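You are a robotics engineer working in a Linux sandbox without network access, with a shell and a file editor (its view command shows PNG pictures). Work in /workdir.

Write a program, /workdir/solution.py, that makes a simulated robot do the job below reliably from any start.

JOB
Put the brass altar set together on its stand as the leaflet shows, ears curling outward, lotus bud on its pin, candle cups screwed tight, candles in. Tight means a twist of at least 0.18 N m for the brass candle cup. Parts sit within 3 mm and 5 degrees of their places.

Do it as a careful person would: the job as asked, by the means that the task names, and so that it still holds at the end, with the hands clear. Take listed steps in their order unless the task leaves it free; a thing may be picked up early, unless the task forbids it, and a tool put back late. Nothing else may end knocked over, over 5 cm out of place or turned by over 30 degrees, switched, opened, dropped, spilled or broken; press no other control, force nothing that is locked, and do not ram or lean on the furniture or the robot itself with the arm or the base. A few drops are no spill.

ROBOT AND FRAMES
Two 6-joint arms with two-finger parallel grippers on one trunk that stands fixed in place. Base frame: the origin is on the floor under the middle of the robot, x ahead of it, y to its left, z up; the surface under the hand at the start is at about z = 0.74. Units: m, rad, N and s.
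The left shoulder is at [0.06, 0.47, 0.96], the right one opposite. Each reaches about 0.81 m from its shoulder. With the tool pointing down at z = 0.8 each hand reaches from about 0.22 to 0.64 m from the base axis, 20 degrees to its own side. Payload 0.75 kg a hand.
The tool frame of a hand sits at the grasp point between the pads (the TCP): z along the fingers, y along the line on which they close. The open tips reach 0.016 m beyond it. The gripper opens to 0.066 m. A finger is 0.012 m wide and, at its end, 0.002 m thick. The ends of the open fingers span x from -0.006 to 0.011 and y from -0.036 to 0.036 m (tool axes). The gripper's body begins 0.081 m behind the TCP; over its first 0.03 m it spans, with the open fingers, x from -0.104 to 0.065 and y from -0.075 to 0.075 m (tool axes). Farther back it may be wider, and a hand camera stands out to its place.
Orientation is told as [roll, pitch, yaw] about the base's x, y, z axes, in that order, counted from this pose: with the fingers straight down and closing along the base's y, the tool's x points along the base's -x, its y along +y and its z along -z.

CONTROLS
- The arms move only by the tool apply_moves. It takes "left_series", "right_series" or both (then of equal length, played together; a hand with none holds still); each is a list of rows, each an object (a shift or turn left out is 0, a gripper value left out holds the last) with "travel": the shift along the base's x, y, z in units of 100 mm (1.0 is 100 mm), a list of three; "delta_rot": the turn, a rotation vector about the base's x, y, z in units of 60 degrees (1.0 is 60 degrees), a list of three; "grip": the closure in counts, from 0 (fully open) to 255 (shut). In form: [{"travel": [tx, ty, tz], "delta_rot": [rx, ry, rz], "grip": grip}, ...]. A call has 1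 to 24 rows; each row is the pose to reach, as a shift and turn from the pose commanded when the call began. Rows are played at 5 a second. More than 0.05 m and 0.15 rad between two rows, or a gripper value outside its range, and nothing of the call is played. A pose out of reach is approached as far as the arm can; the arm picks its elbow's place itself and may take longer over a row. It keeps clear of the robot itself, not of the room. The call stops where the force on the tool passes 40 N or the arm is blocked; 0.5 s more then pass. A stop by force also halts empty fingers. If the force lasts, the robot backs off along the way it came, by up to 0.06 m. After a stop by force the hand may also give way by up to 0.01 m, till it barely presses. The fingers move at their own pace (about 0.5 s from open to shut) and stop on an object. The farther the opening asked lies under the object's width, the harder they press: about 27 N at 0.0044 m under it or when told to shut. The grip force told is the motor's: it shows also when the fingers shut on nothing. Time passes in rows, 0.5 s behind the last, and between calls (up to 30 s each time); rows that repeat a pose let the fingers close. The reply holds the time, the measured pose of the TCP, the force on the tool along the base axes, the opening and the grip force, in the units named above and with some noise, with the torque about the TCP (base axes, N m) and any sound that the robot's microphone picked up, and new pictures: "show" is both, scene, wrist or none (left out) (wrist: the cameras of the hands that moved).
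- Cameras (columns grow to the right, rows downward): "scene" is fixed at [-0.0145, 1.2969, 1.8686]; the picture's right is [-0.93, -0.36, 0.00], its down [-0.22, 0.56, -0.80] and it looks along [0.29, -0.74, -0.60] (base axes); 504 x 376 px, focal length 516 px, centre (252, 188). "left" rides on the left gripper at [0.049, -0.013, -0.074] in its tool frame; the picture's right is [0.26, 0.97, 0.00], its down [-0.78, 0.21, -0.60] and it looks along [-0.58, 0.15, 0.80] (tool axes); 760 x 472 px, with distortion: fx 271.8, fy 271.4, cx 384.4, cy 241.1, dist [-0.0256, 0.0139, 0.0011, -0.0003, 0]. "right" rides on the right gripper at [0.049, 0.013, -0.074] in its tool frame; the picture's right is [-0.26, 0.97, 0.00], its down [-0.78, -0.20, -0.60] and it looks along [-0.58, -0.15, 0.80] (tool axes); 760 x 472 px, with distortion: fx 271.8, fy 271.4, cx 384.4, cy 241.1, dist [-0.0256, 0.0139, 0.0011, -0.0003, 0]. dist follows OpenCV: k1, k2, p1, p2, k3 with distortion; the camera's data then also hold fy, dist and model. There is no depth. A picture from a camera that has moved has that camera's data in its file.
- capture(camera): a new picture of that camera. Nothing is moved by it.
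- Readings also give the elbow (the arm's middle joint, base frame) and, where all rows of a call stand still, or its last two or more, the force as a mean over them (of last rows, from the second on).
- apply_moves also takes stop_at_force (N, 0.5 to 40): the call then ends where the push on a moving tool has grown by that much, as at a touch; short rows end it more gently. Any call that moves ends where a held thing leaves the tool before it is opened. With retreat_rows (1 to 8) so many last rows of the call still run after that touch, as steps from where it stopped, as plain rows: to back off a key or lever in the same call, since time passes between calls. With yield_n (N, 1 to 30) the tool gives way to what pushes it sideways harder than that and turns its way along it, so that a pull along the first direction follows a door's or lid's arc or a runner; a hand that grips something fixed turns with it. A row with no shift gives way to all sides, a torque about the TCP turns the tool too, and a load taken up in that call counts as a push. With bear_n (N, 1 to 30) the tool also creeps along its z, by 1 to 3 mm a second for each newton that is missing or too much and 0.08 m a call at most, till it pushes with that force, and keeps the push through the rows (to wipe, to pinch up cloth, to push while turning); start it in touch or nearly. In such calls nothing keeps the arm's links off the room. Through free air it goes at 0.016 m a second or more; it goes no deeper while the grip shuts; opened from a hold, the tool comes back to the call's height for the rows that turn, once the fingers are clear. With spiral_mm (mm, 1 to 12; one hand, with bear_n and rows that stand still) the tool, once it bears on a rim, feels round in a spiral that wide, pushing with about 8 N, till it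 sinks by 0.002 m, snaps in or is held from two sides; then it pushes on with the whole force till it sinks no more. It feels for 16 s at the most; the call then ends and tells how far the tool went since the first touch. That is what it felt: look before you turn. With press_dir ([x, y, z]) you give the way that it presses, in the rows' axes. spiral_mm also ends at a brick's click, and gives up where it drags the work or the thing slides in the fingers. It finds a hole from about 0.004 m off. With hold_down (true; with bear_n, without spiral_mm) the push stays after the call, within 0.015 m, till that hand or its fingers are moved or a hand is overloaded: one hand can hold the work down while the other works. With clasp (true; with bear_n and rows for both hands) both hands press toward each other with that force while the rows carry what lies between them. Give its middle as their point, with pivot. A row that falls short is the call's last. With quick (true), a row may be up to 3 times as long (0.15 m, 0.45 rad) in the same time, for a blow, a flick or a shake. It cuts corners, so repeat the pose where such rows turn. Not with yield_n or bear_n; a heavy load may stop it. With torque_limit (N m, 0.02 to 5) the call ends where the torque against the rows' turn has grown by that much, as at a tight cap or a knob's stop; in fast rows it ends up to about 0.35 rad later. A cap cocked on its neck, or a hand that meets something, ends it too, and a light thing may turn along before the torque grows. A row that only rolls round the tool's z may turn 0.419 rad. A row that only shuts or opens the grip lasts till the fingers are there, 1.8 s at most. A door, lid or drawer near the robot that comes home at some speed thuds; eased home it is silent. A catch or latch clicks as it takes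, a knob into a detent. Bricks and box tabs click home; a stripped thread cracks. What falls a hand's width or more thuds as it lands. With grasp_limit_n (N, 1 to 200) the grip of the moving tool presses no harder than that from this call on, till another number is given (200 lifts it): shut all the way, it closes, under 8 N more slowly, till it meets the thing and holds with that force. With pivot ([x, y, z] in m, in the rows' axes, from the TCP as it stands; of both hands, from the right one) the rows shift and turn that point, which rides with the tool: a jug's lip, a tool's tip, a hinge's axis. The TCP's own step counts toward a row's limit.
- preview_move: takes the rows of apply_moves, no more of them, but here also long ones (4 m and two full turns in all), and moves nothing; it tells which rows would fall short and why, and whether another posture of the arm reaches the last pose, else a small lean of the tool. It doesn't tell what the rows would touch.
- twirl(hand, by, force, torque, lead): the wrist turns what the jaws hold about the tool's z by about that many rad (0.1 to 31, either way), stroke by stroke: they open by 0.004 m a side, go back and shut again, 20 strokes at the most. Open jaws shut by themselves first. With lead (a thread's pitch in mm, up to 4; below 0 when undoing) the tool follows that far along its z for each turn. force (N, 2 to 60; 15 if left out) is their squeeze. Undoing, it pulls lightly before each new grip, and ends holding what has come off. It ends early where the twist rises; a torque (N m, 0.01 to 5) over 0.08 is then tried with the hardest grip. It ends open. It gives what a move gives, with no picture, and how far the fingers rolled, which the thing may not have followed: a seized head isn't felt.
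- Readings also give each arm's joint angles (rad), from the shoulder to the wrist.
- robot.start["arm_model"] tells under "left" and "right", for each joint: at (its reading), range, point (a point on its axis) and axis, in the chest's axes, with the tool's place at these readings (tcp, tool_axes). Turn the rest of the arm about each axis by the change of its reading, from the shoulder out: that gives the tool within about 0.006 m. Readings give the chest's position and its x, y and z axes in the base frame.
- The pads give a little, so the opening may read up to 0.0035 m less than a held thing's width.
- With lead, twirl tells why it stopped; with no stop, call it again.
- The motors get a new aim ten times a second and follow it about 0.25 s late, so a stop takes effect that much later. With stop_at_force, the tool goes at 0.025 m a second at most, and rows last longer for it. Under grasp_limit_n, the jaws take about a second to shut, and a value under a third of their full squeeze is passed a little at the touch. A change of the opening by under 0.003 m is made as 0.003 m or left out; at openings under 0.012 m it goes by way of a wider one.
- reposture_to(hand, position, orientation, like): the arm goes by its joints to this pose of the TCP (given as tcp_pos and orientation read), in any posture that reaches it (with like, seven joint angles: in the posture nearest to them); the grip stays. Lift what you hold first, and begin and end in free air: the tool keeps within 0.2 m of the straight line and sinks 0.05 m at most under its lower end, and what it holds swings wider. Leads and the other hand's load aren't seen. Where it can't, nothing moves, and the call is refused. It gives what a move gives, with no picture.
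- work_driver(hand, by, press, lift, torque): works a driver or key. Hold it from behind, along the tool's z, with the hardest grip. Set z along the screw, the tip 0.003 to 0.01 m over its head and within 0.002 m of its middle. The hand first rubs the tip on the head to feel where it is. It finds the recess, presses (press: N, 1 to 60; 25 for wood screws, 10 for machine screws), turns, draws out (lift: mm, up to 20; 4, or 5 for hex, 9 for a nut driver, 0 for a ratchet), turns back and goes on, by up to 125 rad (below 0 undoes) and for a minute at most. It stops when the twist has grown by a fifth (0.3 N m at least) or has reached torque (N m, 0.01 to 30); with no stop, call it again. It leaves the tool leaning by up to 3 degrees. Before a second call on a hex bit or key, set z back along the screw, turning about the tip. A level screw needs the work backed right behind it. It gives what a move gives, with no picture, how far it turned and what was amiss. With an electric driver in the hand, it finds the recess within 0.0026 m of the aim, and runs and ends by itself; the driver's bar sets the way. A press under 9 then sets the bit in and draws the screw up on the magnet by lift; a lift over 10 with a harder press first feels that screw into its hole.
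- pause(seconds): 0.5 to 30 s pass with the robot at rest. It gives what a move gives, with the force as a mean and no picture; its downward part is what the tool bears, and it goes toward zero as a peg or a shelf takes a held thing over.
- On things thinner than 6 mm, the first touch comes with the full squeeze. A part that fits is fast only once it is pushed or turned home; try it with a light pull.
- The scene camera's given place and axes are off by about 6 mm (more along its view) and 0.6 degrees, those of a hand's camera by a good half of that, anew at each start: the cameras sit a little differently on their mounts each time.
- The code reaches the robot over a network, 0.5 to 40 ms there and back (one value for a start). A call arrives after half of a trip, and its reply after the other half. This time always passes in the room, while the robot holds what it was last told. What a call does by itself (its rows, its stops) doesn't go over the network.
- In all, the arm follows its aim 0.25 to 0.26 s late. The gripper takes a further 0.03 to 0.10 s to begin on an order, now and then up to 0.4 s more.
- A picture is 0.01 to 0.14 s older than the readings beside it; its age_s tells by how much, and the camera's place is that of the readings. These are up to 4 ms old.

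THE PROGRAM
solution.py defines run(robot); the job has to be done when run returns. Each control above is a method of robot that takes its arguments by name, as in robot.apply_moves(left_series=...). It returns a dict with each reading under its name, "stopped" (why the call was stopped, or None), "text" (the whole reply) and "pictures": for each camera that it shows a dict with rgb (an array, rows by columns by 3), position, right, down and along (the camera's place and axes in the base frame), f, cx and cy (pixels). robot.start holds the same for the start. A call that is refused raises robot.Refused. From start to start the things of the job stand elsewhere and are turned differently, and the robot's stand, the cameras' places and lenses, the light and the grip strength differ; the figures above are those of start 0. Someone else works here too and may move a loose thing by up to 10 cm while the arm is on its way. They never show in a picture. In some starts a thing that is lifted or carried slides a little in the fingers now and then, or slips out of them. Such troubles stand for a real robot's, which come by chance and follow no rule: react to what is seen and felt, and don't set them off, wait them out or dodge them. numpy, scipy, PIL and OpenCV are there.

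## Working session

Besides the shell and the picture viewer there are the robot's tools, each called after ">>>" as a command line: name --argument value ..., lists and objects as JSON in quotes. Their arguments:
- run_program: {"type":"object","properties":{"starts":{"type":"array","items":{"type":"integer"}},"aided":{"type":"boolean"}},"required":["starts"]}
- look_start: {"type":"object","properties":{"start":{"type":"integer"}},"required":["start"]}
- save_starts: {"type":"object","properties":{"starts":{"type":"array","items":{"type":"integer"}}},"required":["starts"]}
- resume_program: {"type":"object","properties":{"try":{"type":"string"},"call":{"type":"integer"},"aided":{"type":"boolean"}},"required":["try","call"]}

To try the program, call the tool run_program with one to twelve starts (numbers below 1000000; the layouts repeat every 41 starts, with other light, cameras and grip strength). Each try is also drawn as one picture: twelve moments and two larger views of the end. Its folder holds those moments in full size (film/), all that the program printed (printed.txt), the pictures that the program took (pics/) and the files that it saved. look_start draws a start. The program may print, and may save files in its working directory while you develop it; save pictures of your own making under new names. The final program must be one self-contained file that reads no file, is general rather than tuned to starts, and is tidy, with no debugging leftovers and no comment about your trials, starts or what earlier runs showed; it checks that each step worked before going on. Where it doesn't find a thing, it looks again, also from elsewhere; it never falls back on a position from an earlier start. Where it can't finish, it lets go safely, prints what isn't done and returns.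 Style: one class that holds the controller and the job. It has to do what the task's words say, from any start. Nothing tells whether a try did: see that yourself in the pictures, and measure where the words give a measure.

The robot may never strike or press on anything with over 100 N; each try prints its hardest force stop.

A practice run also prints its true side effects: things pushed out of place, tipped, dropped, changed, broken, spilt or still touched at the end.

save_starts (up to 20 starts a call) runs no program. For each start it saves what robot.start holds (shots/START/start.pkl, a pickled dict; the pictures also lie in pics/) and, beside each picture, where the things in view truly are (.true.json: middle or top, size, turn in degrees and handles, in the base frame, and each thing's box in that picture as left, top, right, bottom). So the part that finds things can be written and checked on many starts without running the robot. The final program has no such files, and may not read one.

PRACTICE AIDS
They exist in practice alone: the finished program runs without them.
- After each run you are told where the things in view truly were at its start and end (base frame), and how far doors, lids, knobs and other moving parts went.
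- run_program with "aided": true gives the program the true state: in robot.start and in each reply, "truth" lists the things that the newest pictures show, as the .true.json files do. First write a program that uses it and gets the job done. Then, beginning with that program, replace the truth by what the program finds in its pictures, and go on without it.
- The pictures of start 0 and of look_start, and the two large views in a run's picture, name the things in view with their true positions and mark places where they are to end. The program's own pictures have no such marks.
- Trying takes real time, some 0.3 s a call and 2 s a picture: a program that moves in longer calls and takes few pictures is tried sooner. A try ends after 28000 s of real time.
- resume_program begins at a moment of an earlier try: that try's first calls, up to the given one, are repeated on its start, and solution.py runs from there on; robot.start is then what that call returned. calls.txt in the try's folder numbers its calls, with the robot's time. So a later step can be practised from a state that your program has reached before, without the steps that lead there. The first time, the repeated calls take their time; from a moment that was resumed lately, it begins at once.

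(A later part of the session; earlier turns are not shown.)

```bash
cd /workdir; cat src/h_motion.py src/i_work.py src/j_job.py
```

```text
    # ------------------------------------------------------------ moving an arm

    def read(self, reply):
        self.reply = reply
        for arm in self.arms:
            arm.opening = reply[arm.side + '_opening']
            self.locate(arm, read_arm(arm, reply)[0])

    def play(self, arm, aims, grip=None, **options):
        """Sends joint aims as rows; tells whether they all ran."""
        aims = np.reshape(aims, (-1, 6))
        stride = gap(forward(arm, aims), forward(arm, np.vstack([arm.aim, aims[:-1]])))
        counts = np.maximum(norm(stride[:, :3], axis=1) / 0.04, norm(stride[:, 3:], axis=1) / 0.12).astype(int) + 1
        aims = np.vstack([np.linspace(a, b, n + 1)[1:] for a, b, n in zip([arm.aim, *aims], aims, counts)])
        for part in np.array_split(aims, (len(aims) + 23) // 24):
            rows = [dict(travel=(step[:3] * 10).tolist(), delta_rot=(step[3:] / (60 * DEG)).tolist(),
                         **({} if grip is None else dict(grip=int(grip))))
                    for step in gap(forward(arm, part), forward(arm, arm.aim))]
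            self.read(self.robot.apply_moves(**{arm.side + '_series': rows}, **options))
            arm.aim = arm.q + joint_lags(arm, arm.q)[0] if self.reply['stopped'] else part[-1]
            if self.reply['stopped'] or 'out of reach' in self.reply['text']:
                return False
        return True

    def lead(self, arm, path):
        """Aims that lie ahead of a joint path by each joint's friction and sag, and the joints' last senses."""
        sense = np.clip(np.diff(np.vstack([arm.q, path]), axis=0) * len(path) / (0.08 * DEG), -1, 1)
        sag, friction = joint_lags(arm, path)
        return np.clip(path + sag + sense * friction, *arm.limits), sense[-1]

    def learn_lags(self, arm, miss, sense, moved):
        """Kalman update of each joint's sag and friction beyond the model, from how far it fell short of its goal."""
        arm.lag_spread += LAG_DOUBT[:, None] ** 2 * np.diag([1, 0.3]) * (0.02 + min(moved, 1))
        rows = np.c_[np.ones(6), sense]
        gain = (arm.lag_spread * rows[:, None]).sum(2)
        total = (gain * rows).sum(1) + joint_lags(arm, arm.q)[1] ** 2 * (0.1 + 2 * (1 - abs(sense)))
        change = gain * (np.clip(miss, -DEG, DEG) / total)[:, None]
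        arm.lags = np.clip(arm.lags + change, -3 * LAG_DOUBT, 3 * LAG_DOUBT)
        arm.lag_spread -= gain[:, :, None] * gain[:, None] / total[:, None, None]

    def load(self, arm, thing):
        """Notes what the hand holds; what was learnt of the lags under another load no longer holds."""
        arm.held, arm.lags, arm.lag_spread = thing, np.zeros((6, 2)), LAG_DOUBT[:, None] ** 2 * np.eye(2)

    def swing(self, arm, q):
        """Goes to joint readings by the joints; a swing that is refused is made in short ones, or in rows."""
        moved, ((aim,), sense) = norm(q - arm.q), self.lead(arm, q[None])
        pose, like = forward(arm, aim), np.zeros(7)
        like[arm.index] = aim * arm.sense
        try:
            self.read(self.robot.reposture_to(
                hand=arm.side, position=pose[:3, 3].tolist(), like=like.tolist(),
                orientation=Rotation.from_matrix(pose[:3, :3] @ pointing(0, 0).T).as_euler('xyz').tolist()))
        except self.robot.Refused:
            if moved > 12 * DEG:
                for via in np.linspace(arm.q, q, 4)[1:]:
                    self.swing(arm, via)
                return
            self.play(arm, np.linspace(arm.aim, aim, 7)[1:])
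            aim = inverse(arm, pose, arm.q)
        if self.reply['stopped']:
            arm.aim = arm.q + joint_lags(arm, arm.q)[0]
            raise RuntimeError(f'the {arm.side} arm has met something')
        arm.aim = aim
        self.learn_lags(arm, q - arm.q, sense, moved)

    def follow(self, arm, poses, free=True):
        """Leads the tool through true poses; where it is free of contact, the joints' lags are learnt."""
        path = joints_for(arm, poses, arm.q)
        moved, (aims, sense) = norm(path[-1] - arm.q), self.lead(arm, path)
        ran = self.play(arm, aims)
        if ran and free:
            self.learn_lags(arm, path[-1] - arm.q, sense, moved)
        return ran

    def glide(self, arm, goal, free=True):
        way = gap(goal, arm.local)
        count = int(max(norm(way[:3]) / 0.01, norm(way[3:]) / 0.08)) + 1
        return self.follow(arm, nudged(arm.local, np.linspace(0, way, count + 1)[1:]), free)

    def settle(self, arm, goal):
        for _ in range(3):
            self.glide(arm, goal)
            if norm(gap(goal, arm.local)[:3]) < 1.2 * MM:
                break

    def travel(self, arm, goal):
        """Goes to joint readings round everything, in swings short enough to stay near the straight line."""
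        for q in self.route(arm, goal):
            for via in np.linspace(arm.q, q, int(abs(q - arm.q).max() / (50 * DEG)) + 2)[1:]:
                self.swing(arm, via)

    def park(self, arms):
        for arm in arms:
            if abs(arm.q - PARK).max() > 5 * DEG:
                self.travel(arm, PARK)

    def make_way(self, arm):
        self.park([other for other in self.arms if other is not arm])

    def grip(self, arm, opening, squeeze=200):
        self.play(arm, [arm.aim] * 2, grip=255 * (1 - opening / OPEN), grasp_limit_n=squeeze)

    # ------------------------------------------------------------ looking

    def snap(self, arm):
        self.play(arm, arm.aim, show='wrist')
        return self.take_view(arm)

    def look(self, arm, target, slack=None):
        """Corrects the estimate with a new picture; tells whether the target shows where it is thought to be."""
        view = self.snap(arm)
        for thing in sorted(self.things, key=lambda thing: -thing.shape.radius):
            if thing is not target and norm(place_of(thing)[:3, 3] - view.pose[:3, 3]) < 0.4:
                self.observe(view, thing)
        return self.observe(view, target, 0.27, slack).taken

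    def tour(self, arm):
        """Pictures of the table from all round; each survey takes them from other places."""
        side, views = np.sign(arm.shoulder[1]), []
        shift = 0.025 * np.array([np.sin(2 * self.surveys), np.sin(4 * self.surveys), min(self.surveys, 1)])
        self.make_way(arm)
        for x, y, z, tilt, heading, roll in TOUR:
            axes = pointing(tilt * DEG, -side * heading * DEG, -side * roll * DEG)
            self.travel(arm, inverse(arm, frame(shift + (x, side * y, z), axes)))
            if arm.opening < OPEN - 3 * MM:
                self.grip(arm, OPEN)
            views.append(self.snap(arm))
        return views

    def survey(self):
        """Finds the stand and all loose things anew; the first time, also the cameras' places and the table."""
        views = [self.snap(arm) for arm in self.arms]
        views += [view for arm in self.arms for view in self.tour(arm)]
        self.things = [thing for thing in self.things if thing.done or thing is self.stand]
        for arm in [] if self.surveys else self.arms:
            self.calibrate_camera(arm, [view for view in views if view.arm is arm])
        self.find_stand(views)
        self.find_parts(views)
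        self.refine(views)
        if not self.surveys:
            self.map_table(views)
        self.surveys += 1
        self.read(self.reply)

    # ------------------------------------------------------------ taking and leaving parts

    def approach(self, arm, thing, path, width):
        """Brings the open fingers round a thing, along a path that is corrected by looking; tells the last pose."""
        self.make_way(arm)
        self.travel(arm, joints_for(arm, path[0], joints_for(arm, path[2])))
        self.grip(arm, open_for(width))
        path = inv(place_of(thing)) @ path
        for waypoint in path[:2]:
            self.glide(arm, place_of(thing) @ waypoint)
            if not thing.done:
                self.loosen(thing, doubt(1.5, 0, 0, 1.5))
            if not self.look(arm, thing):
                raise RuntimeError(f'a {thing.kind} is not where it was')
        self.glide(arm, place_of(thing) @ shifted(path[2], 0.3 * gap(path[1], path[2])[:3]))
        self.settle(arm, place_of(thing) @ path[2])
        return path[2]

    def pick(self, move):
        arm, thing, grasps = move.arm, move.thing, self.grasps[move.thing.kind]
        width = grasps.widths[move.grasp]
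        grasp = self.approach(arm, thing, move.path, width)
        self.grip(arm, 0, grasps.squeezes[move.grasp])
        if arm.opening < 0.4 * width:
            raise RuntimeError(f'the fingers missed a {thing.kind}')
        hold = inv(arm.local) @ place_of(thing)
        hold[1, 3] -= (hold @ grasp)[1, 3]
        self.restate(thing, arm.local @ hold, IN_HAND, arm)
        self.load(arm, thing)
        start = arm.local
        for share in (0.4, 1):
            self.glide(arm, shifted(start, share * LIFT * UP), free=share == 1)
        self.check_hold(arm)

    def check_hold(self, arm):
        self.loosen(arm.held, CREEP)
        if arm.opening < 3 * MM or not self.look(arm, arm.held, SLIDE):
            raise RuntimeError(f'a {arm.held.kind} has slipped')

    def lower(self, arm, goal, depth):
        """Lowers the held part from just over its seat's mouth until it meets something; tells the height left."""
        give = SOFTNESS @ (gravity_torques(arm, arm.q, 1) - gravity_torques(arm, arm.q)) ** 2
        lag = 3.5 * MM + give * (3.5 + WEIGHTS[arm.held.kind] / 2)
        height = left = depth + 3 * MM
        while True:
            sliding = height > 14 * MM and left < depth - 6 * MM
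            height -= 8 * MM if sliding else 3 * MM
            self.glide(arm, goal(height), free=False)
            left = arm.local[2, 3] - goal(0)[2, 3]
            if left - height > lag + 3 * MM * sliding or height < -lag - 2 * MM:
                return left

    def release_path(self, arm, seat):
        """The cost and the tool's path for leaving the held part at a seat."""
        thing = arm.held
        hold = Record(poses=inv(thing.local)[None], widths=np.array([arm.opening]), turns=self.grasps[thing.kind].turns)
        (cost,), (path,) = self.handlings(arm, thing, place_of(seat), seat.depth + HOVER, hold)
        return cost, path

    def insert(self, arm, seat, rest):
        """Brings the held part to its seat, feeling round a little if it lands beside it; tells whether it went in."""
        for offset in SEARCH:
            def goal(height):
                return shifted(nudged(place_of(seat) @ rest, offset), height * UP) @ inv(arm.held.local)

            self.glide(arm, goal(seat.depth + 10 * MM))
            self.check_hold(arm)
            self.settle(arm, goal(seat.depth + 3 * MM))
            self.lower(arm, goal, seat.depth)
            self.look(arm, arm.held, SLIDE)
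            if gap(place_of(arm.held), place_of(seat))[2] < np.clip(seat.depth / 2, 3.5 * MM, 7 * MM):
                return True
        self.glide(arm, goal(seat.depth + HOVER))
        return False

    def put(self, arm, seat):
        thing, (cost, path) = arm.held, self.release_path(arm, seat)
        if cost >= UNFIT:
            raise RuntimeError(f'a {thing.kind} sits badly in the fingers')
        rest = inv(place_of(seat)) @ path[2] @ thing.local
        self.travel(arm, joints_for(arm, path[5], joints_for(arm, path[2])))
        self.check_hold(arm)
        if not self.insert(arm, seat, rest):
            raise RuntimeError(f'a {thing.kind} does not go in')
        self.let_go(arm, seat.parent, gap(path[0], path[2])[:3])
        if not self.look(arm, thing, doubt(5, 5, 8, 8)):
            raise RuntimeError(f'a {thing.kind} is not where it was left')
        if seat.parent is not None:
            self.confirm(thing, seat)

    def confirm(self, thing, seat):
        """Counts a part as in place if it sits close to its seat; any other is taken up again."""
        pose, wanted = place_of(thing), place_of(seat)
        thing.done, thing.seat = norm(gap(pose, wanted)[:3]) < 4.5 * MM and pose[2, 2] > np.cos(7 * DEG), seat
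        if thing.done and thing.kind in STACK:
            self.restate(thing, wanted, doubt(0.2, 3 if thing.kind == 'cup' else 0.3, 0.3), seat.parent)

    def let_go(self, arm, parent, away):
        thing = arm.held
        self.load(arm, None)
        self.glide(arm, arm.local, free=False)
        self.restate(thing, place_of(thing), doubt(1.5, 2, 3, 0.1 if thing.kind in TURNED else 3), parent)
        self.grip(arm, open_for(arm.opening))
        start = arm.local
        for share in (0.45, 1):
            self.glide(arm, shifted(start, share * away))

    def set_aside(self, arm):
        """Sets whatever the hand still holds down on a free spot of the table."""
        thing = arm.held
        if arm.opening < 3 * MM:
            return self.load(arm, None)
        rest = max(rests(thing.kind), key=lambda rest: rest[2, :3] @ place_of(thing)[2, :3])
        yaws = np.arange(0, 360 // len(self.grasps[thing.kind].turns), 45) * DEG
        halts = [Record(parent=None, local=upright(*spot, yaw) @ rest, depth=0.015)
                 for spot in self.free_spots(thing)[:12] for yaw in yaws]
        _, path = min((self.release_path(arm, halt) for halt in halts), key=lambda way: way[0])
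        self.travel(arm, joints_for(arm, path[5], joints_for(arm, path[2])))
        self.lower(arm, lambda height: shifted(path[2], height * UP), 0.025)
        self.let_go(arm, None, gap(path[0], path[2])[:3])

    # ------------------------------------------------------------ screwing

    def wind(self, stroke, start, end):
        """Turns the tool about the cup's axis from one angle of the stroke to another; tells the twist then felt."""
        arm, angles = stroke.arm, np.linspace(start, end, int(abs(end - start) / 0.11) + 2)[1:]
        self.follow(arm, upright(*place_of(stroke.cup)[:3, 3], angles) @ stroke.hold, free=end > start)
        return self.reply[arm.side + '_torque'] @ arm.local[:3, 2] / arm.local[2, 2]

    def screw(self, cup):
        """Runs a cup down its thread stroke by stroke, in small steps once the twist rises, until it is tight."""
        stroke, width = self.best_stroke(cup), self.grasps['cup'].widths[0]
        arm, angle, turned, strained, twists = stroke.arm, 0.0, 0.0, 0.0, [0.04]
        self.approach(arm, cup, stroke.path, width)
        while turned < 7 * 2 * np.pi and cup.twist < 1.5 * TIGHT and (cup.twist < 1.15 * TIGHT or strained < 60 * DEG):
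            if turned == 0 or angle < 3 * DEG - stroke.half:
                self.grip(arm, open_for(width))
                self.wind(stroke, angle, stroke.half)
                self.grip(arm, 0)
                angle = stroke.half
            rising = max(twists[-3:]) - np.median(twists) > 0.07
            step = min((7 if rising else 28) * DEG, angle + stroke.half)
            twists.append(self.wind(stroke, angle, angle - step))
            angle, turned, strained = angle - step, turned + step, (strained + step) * rising
            cup.twist = max(twists[-8:]) - np.median(twists) if turned > 2 * np.pi else 0.0
        self.grip(arm, open_for(width))
        self.wind(stroke, angle, 0)
        self.glide(arm, stroke.path[0])
        self.restate(cup, place_of(cup.seat), doubt(0.2, 1.5, 0.3), self.stand)
        self.look(arm, cup)

    # ------------------------------------------------------------ the whole job

    def step(self):
        """Takes the leaflet's next step; tells whether there was one."""
        for kind in ORDER:
            for cup in self.mounted(kind):
                if kind == 'cup' and cup.twist < TIGHT:
                    self.screw(cup)
                    return True
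            if self.seats(kind):
                move = self.next_move(kind)
                self.pick(move)
                self.put(move.arm, move.seat)
                return True
        return False

    def clear_hands(self):
        for arm in self.arms:
            if arm.held:
                self.set_aside(arm)
            if self.reply[arm.side + '_finger_force'] > 3:
                self.grip(arm, open_for(arm.opening))

    def assemble(self):
        """Works through the leaflet; after any trouble it frees the hands, looks at the table anew and goes on."""
        for attempt in range(ROUNDS + 1):
            try:
                self.clear_hands()
                if attempt < ROUNDS:
                    self.survey()
                    for _ in range(STEPS):
                        if not self.step():
                            break
                self.park(self.arms)
                break
            except (RuntimeError, self.robot.Refused) as trouble:
                print('Trouble:', trouble)
        missing = [kind for kind in ORDER if len(self.mounted(kind)) < (1 if kind in ('pot', 'lid', 'bud') else 2)]
        loose = ['a cup is not tight' for cup in self.mounted('cup') if cup.twist < TIGHT]
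        undone = [f'a {kind} is not in its place' for kind in missing] + loose
        print('Not done: ' + ', '.join(undone) + '.' if undone else 'The altar set stands complete.')


def run(robot):
    AltarJob(robot).assemble()
```

```bash
cd /workdir; cat dev/overlay.py dev/e13.py dev/e12.py dev/dry.py dev/why.py dev/t58.py; ls dev/lay
```

```text
import pickle,time,os,traceback
np.set_printoptions(suppress=True,precision=1,linewidth=200)
K6=np.array([1e3]*3+[57.3]*3)
class Logged:
    def __init__(s,robot,first=0):
        s.r=robot; s.start=robot.start; s.Refused=robot.Refused; s.log=[]; s.n=first-1; s.note('start',{},robot.start)
    def note(s,name,kw,o):
        s.n+=1; o['n']=s.n
        d={k:v for k,v in o.items() if k!='pictures'}; d['pictures']={h:{k:v for k,v in p.items() if k!='rgb'} for h,p in o.get('pictures',{}).items()}
        s.log.append((name,kw,d))
        if o.get('stopped') or 'out of reach' in o.get('text',''): print('   !! #%d'%s.n,o.get('stopped'),[l for l in o['text'].split('\n') if 'reach' in l])
        for l in o.get('text','').split('\n'):
            if 'sound' in l.lower() or 'heard' in l.lower(): print('   ~~ #%d'%s.n,l)
    def __getattr__(s,name):
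        def f(**kw):
            try: o=getattr(s.r,name)(**kw)
            except s.Refused as e: s.n+=1; print('   !! refused',e); raise
            s.note(name,kw,o); return o
        return f
    def save(s): pickle.dump(s.log,open('log.pkl','wb'))
def state_of(job):
    d={k:v for k,v in vars(job).items() if k not in('robot','shapes','grasps','reply','views')}
    return d
class Dev(AltarJob):
    verbose=True
    def checkpoint(s,tag=''):
        n=s.robot.n; os.makedirs('ck',exist_ok=True); import gzip
        pickle.dump(state_of(s),gzip.open('ck/%d.pkl'%n,'wb',1)); print('CK #%d t=%.0f'%(n,s.reply['t']),tag)
    def truth_near(s,thing):
        c=carry(place_of(thing),thing.shape.middle[None])[0]
        T=[t for t in s.reply.get('truth',[]) if thing.kind in t['name'] and not(thing.kind=='candle' and 'cup' in t['name'])]
        if not T: return ''
        t=min(T,key=lambda t:norm(t['centre']-c)); return 'true %s z%s tilt %s yaw %s'%(np.array(t['centre'][:2])*1e3,np.array(t.get('foot_top_z',0))*1e3-740,t.get('tilt'),t.get('yaw'))
    def observe(s,view,thing,*a,**k):
        before=thing.local; f=AltarJob.observe(s,view,thing,*a,**k); s.seen.append((thing,f,before)); return f
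    def snap(s,arm):
        s.seen=[]; v=AltarJob.snap(s,arm); s.last=v; return v
    def look(s,arm,target,*a,**k):
        r=AltarJob.look(s,arm,target,*a,**k); T=place_of(target)
        s.looks.append(Record(n=s.robot.n,side=arm.side,pose=s.last.pose,tool=arm.local,opening=arm.opening,things=[(t.kind,place_of(t)) for t in s.things],target=s.things.index(target) if target in s.things else -1))
        f=[f for t,f,b in s.seen if t is target][-1]; st=[f for t,f,b in s.seen if t is s.stand]
        bad=' '.join('%s:%.2f'%(t.kind,f.support) for t,f,b in s.seen if f.count>30 and not f.taken and t is not target)
        print('  look #%d %s sup %.2f n%d sur %.1f step %s | stand %s | at %s lean %.1f'%(s.robot.n,target.kind,f.support,f.count,f.surprise,f.step*K6,'%.2f %.1f'%(st[0].support,st[0].surprise) if st else '',(T[:3,3]-TABLE*UP)*1e3,np.degrees(np.arccos(min(1,T[2,2])))),s.truth_near(target),('bad '+bad) if bad else '')
        return r
    def glide(s,arm,goal,*a,**k):
        r=AltarJob.glide(s,arm,goal,*a,**k)
        if s.verbose: print('    glide #%d z %.1f err %s F %s'%(s.robot.n,goal[2,3]*1e3-740,gap(arm.local,goal)*K6,np.array(s.reply[arm.side+'_contact_force'])),'lags',*['%.2f/%.2f'%tuple(x) for x in np.degrees(arm.lags[1:3])])
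        return r
    def swing(s,arm,q):
        q0=arm.q
        try: AltarJob.swing(s,arm,q)
        except s.robot.Refused: print('   from',np.degrees(q0),'to',np.degrees(q)); raise
        if s.verbose: print('    swing #%d %s q %s miss %s'%(s.robot.n,arm.side,np.degrees(q).round().astype(int),np.degrees(q-arm.q)))
    def grip(s,arm,*a,**k):
        AltarJob.grip(s,arm,*a,**k); print('    grip #%d open %.1f force %.1f'%(s.robot.n,arm.opening*1e3,s.reply[arm.side+'_finger_force']))
    def wind(s,st,a0,angle,**k):
        r=AltarJob.wind(s,st,a0,angle,**k); arm=st.arm
        if arm.opening<.03: print('    wind #%d to %.0f twist %.2f err %s F %s'%(s.robot.n,np.degrees(angle),r,gap(arm.local,upright(*place_of(st.cup)[:3,3],angle)@st.hold)*K6,np.array(s.reply[arm.side+'_contact_force'])))
        return r
    def best_stroke(s,cup):
        st=AltarJob.best_stroke(s,cup); print('STROKE',st.arm.side,'half %.0f tilt %.0f cost %.1f'%(np.degrees(st.half),np.degrees(np.arccos(-st.hold[2,2])),st.cost)); return st
    def step(s):
        s.checkpoint(); return AltarJob.step(s)
    def survey(s):
        t=time.process_time(); AltarJob.survey(s); print('SURVEY %d cpu %.0f:'%(s.surveys,time.process_time()-t),' '.join('%s(%.0f,%.0f)'%(t.kind,*place_of(t)[:2,3]*1e3) for t in s.things if not t.done))
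    def pick(s,m):
        T=m.path[2]; print('PICK %s %s at %s cost %.1f tilt %.0f head %.0f -> %s %s'%(m.thing.kind,m.arm.side,place_of(m.thing)[:2,3]*1e3,m.cost,np.degrees(np.arccos(-T[2,2])),np.degrees(np.arctan2(T[1,2],T[0,2])),'relay' if m.seat.parent is None else 'seat',place_of(m.seat)[:2,3]*1e3))
        return AltarJob.pick(s,m)
def begin(robot,resume=None):
    if resume:
        import gzip
        tag,n=resume; job=Dev.__new__(Dev); vars(job).update(pickle.load(gzip.open('/workdir/runs/%s/ck/%d.pkl'%(tag,n))))
        job.robot=Logged(robot,n); job.shapes=make_shapes(); job.grasps={k:make_grasps(k) for k in ORDER}; job.seen=[]; job.looks=[]
        for t in job.things: t.shape=job.shapes[t.kind]; vars(t).setdefault('twist',0.0)
        if not hasattr(job,'surveys'):
            job.surveys=1
            for a in job.arms: a.lags=np.zeros((6,2)); a.lag_spread=LAG_DOUBT[:, None] ** 2 * np.eye(2)
        job.read(robot.start)
    else:
        Dev.seen=[]; job=Dev(Logged(robot)); job.looks=[]; job.seen=[]
    return job
_state_of=state_of
def state_of(job): return {k:v for k,v in _state_of(job).items() if k not in('seen','looks','last')}
def finish(job):
    job.robot.save(); pickle.dump(job.looks,open('looks.pkl','wb'))
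WANT=dict(bell=(135,791),vase=(135,828),pan=(135,858),neck=(135,878),cup=(135,907),candle=(135,937.5),pot=(0,807),ear=(61.5,846),lid=(0,862),bud=(0,895))
def verdict(job):
    T={}
    for cam in('scene','left','right'):
        for t in job.robot.capture(camera=cam).get('truth',[]): T[tuple(t['centre'])]=t
    T=list(T.values()); kind=lambda t:next((k for k in ORDER if k in t['name']),None)
    B=[np.array(t['centre'])*1e3 for t in T if kind(t)=='bell']
    if len(B)<2: return print('VERDICT no truth',len(T))
    c=(B[0]+B[1])/2; u=(B[0]-B[1])/norm(B[0]-B[1]); out=[]; n=0; worst=(0,0)
    for t in T:
        k=kind(t)
        if k is None or 'holder' in t['name'] or 'block' in t['name']: continue
        p=np.array(t['centre'])*1e3; a=(p-c)@u; e=norm(c+u*np.sign(a)*WANT[k][0]+UP*(WANT[k][1]-c[2])-p); n+=1
        dy=abs((t['yaw']-np.degrees(np.arctan2(u[1],u[0]))+90)%180-90) if k in('pot','ear','lid') else 0
        if e>2.6 or t['tilt']>4 or dy>4: out.append('%s off %.1f tilt %d yaw %.0f'%(k,e,t['tilt'],dy))
        else: worst=(max(worst[0],e),max(worst[1],t['tilt'],dy))
    print('VERDICT %d seen, worst %.1f mm %.0f deg, twists %s'%(n,*worst,['%.2f'%t.twist for t in job.mounted('cup')]),'BAD(%d) '%len(out)+'; '.join(out[:3]) if out else 'OK')
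import builtins
NOTES=[]
def print(*a,**k):
    builtins.print(*a,**k)
    if a and isinstance(a[0],str) and a[0]=='Trouble:': NOTES.append('#%d %s'%(JOB[0].robot.n,a[1]))
JOB=[]
def play_out(job,work):
    JOB.append(job)
    try: work()
    except Exception: traceback.print_exc(file=__import__('sys').stdout); NOTES.append(traceback.format_exc()[-300:])
    print('\n'*1800,end=''); print('; '.join(NOTES)[:600]); verdict(job); finish(job)
def run(robot):
    job=begin(robot); play_out(job,job.assemble)
def run(robot):
    job=begin(robot,('025_start1',929))
    try:
        while job.step(): pass
        job.park(job.arms)
    except Exception: traceback.print_exc(file=__import__('sys').stdout)
    finish(job)
"""dry.py [layouts]: planner dry runs"""
from lib import *
import gzip
from multiprocessing import Pool
def load(n):
    job=AltarJob.__new__(AltarJob); vars(job).update(pickle.load(gzip.open(n if isinstance(n,str) else f'/workdir/dev/lay/{n}.pkl'))); job.shapes=make_shapes(); job.grasps={k:make_grasps(k) for k in ORDER}
    for t in job.things: t.shape=job.shapes[t.kind]; t.twist=0.
    for a in job.arms: job.load(a,None); a.opening=OPEN
    return job
def describe(m):
    T=m.path[2]; return '%s%s%s %.1f'%(m.thing.kind[:3],m.arm.side[0].upper(),'>' if m.seat.parent is None else '',m.cost)
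def mount(job,thing,seat): job.restate(thing,place_of(seat),doubt(1),seat.parent); thing.done=seat.parent is not None; thing.seat=seat
def dry(job,until=None,quiet=4):
    out=[]
    for kind in ORDER:
        if kind==until: break
        for _ in range(7):
            if not job.seats(kind): break
            try: m=job.next_move(kind)
            except RuntimeError as e:
                m=Record(thing=[t for t in job.things if t.kind==kind and not t.done][0],seat=job.seats(kind)[0]); out.append('FAIL %s%s'%(kind,(place_of(m.thing)[:2,3]-job.stand.local[:2,3]).round(3)))
            else:
                if m.cost>quiet or m.seat.parent is None: out.append(describe(m))
            mount(job,m.thing,m.seat)
            if kind=='cup' and m.thing.done:
                s=job.best_stroke(m.thing)
                if s.cost>7: out.append('stroke %.0f h%.0f'%(s.cost,np.degrees(s.half)))
    return out
def one(n):
    job=load(n); t=time.time(); o=dry(job); return '%d %s %ds: '%(n,job.stand.local[:2,3],time.time()-t)+' | '.join(o)
LAY=sorted(int(os.path.basename(f)[:-4]) for f in glob.glob('/workdir/dev/lay/*.pkl'))
if __name__=='__main__':
    for r in Pool(2).imap(one,[int(a) for a in sys.argv[1:]] or LAY): print(r,flush=True)
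from dry import *
def why(job,arm,thing,pose,rise):
    g=job.grasps[thing.kind]; tools=pose@g.turns[:,None]@g.poses
    aways=[-tools[...,:3,2]]+[pose[:3,2]]*(thing.kind!='ear'); paths=np.concatenate([handling_path(tools,a,rise) for a in aways]); widths=np.tile(g.widths,len(paths))[:,None]
    paths=paths.reshape(-1,6,4,4); op=np.where(np.arange(6)<3,open_for(widths),widths)
    key=joints_for(arm,paths[:,3]); q=joints_for(arm,paths,key[:,None])
    bend=np.degrees(q[...,2]-arm.crank); pitch=np.degrees(abs(q[...,4])); margin=np.degrees(np.minimum(q-arm.limits[0],arm.limits[1]-q).min(-1))
    c,r=arm_spheres(arm,q,op); names=[t.kind for t in job.things if t is not thing]+['trunk','leaflet','leaflet']
    gaps=clearances(c,r,job.obstacles([thing]),.015); 
    w=Record(bend=bend.min(1),bmax=bend.max(1),pitch=pitch.min(1),margin=margin.min(1),gaps=gaps.min(-1),at=gaps.min(0).argmin(-1),names=names,low=(c[...,2]-r).min((1,2))-TABLE,tools=paths[:,2],q=q,ng=len(g.poses),jump=np.degrees(abs(np.diff(q[...,3::2],axis=-2)).max((1,2))))
    w.good=np.where(w.bend<1,-99,np.minimum.reduce([(w.bend-16)/3,(150-w.bmax)/3,(w.pitch-12)/3,(w.margin-1.2)/3,(55-w.jump)/5,w.gaps.min(0)*1e3-.5,w.low*1e3])); return w
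def line(w,i):
    T=w.tools[i]; return 'g%d t%.0f h%.0f bend %.0f-%.0f pitch %.0f marg %.0f jump %.0f gap %.1f %s@%d low %.1f'%(i%w.ng,np.degrees(np.arccos(-T[2,2])),np.degrees(np.arctan2(T[1,2],T[0,2])),w.bend[i],w.bmax[i],w.pitch[i],w.margin[i],w.jump[i],w.gaps[:,i].min()*1e3,w.names[w.gaps[:,i].argmin()],w.at[i],w.low[i]*1e3)
def report(w,n=3):
    print('      ok grasps',sorted(set((np.nonzero(w.good>0)[0]%w.ng).tolist())))
    if w.good.max()<=0 and w.good.max()>-99:
        for i in np.argsort(-w.good)[:n]: print('       ',line(w,i))
def explain(n,kind):
    job=load(n); dry(job,kind)
    while True:
        try: m=job.next_move(kind)
        except RuntimeError: break
        mount(job,m.thing,m.seat); print('  did',describe(m))
        if not job.seats(kind): return
    for t in job.things:
        if t.kind==kind and not t.done:
            P=place_of(t); print(n,kind,P[:3,3],'x',P[:3,0],'z',P[:3,2])
            for a in job.arms: print('   take',a.side); report(why(job,a,t,P,LIFT))
            for s in job.seats(kind):
                for a in job.arms: print('   leave',a.side,place_of(s)[:2,3]); report(why(job,a,t,place_of(s),s.depth+HOVER))
if __name__=='__main__':
    for n in sys.argv[2:]: explain(int(n),sys.argv[1])
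from dry import *
def views_of(n):
    job=load(n); L=load_log(glob.glob('/workdir/runs/0[13]2_start%d'%n)[0].split('/')[-1]); V=[]
    for _,_,o in L:
        for a in job.arms:
            if a.side in o['pictures']: job.read(with_rgb(o)); V.append(job.take_view(a))
    return job,V
def back(v,u,w,z=TABLE):
    p=cv2.undistortPoints(np.array([[[u,w]]],float),np.array([[v.focal[0],0,v.centre[0]],[0,v.focal[1],v.centre[1]],[0,0,1]]),v.lens)[0,0]; d=v.pose[:3,:3]@np.r_[p,1]; return v.pose[:3,3]+d*(z-v.pose[2,3])/d[2]
if __name__=='__main__':
    job,V=views_of(6); a,b=back(V[5],447,364),back(V[5],199,406); print(a*1e3,b*1e3,norm(a-b))
    ims=[label(cv2.resize(v.rgb[::-1,::-1,::-1].copy(),None,fx=.6,fy=.6,interpolation=cv2.INTER_AREA),i) for i,v in enumerate(V) if i in(0,1,4,6,7,8,9,10,13,15,16,17)]; save(ims,4)
0.pkl
1.pkl
10.pkl
11.pkl
12.pkl
13.pkl
14.pkl
15.pkl
2.pkl
22.pkl
3.pkl
36.pkl
4.pkl
5.pkl
6.pkl
7.pkl
8.pkl
9.pkl
```

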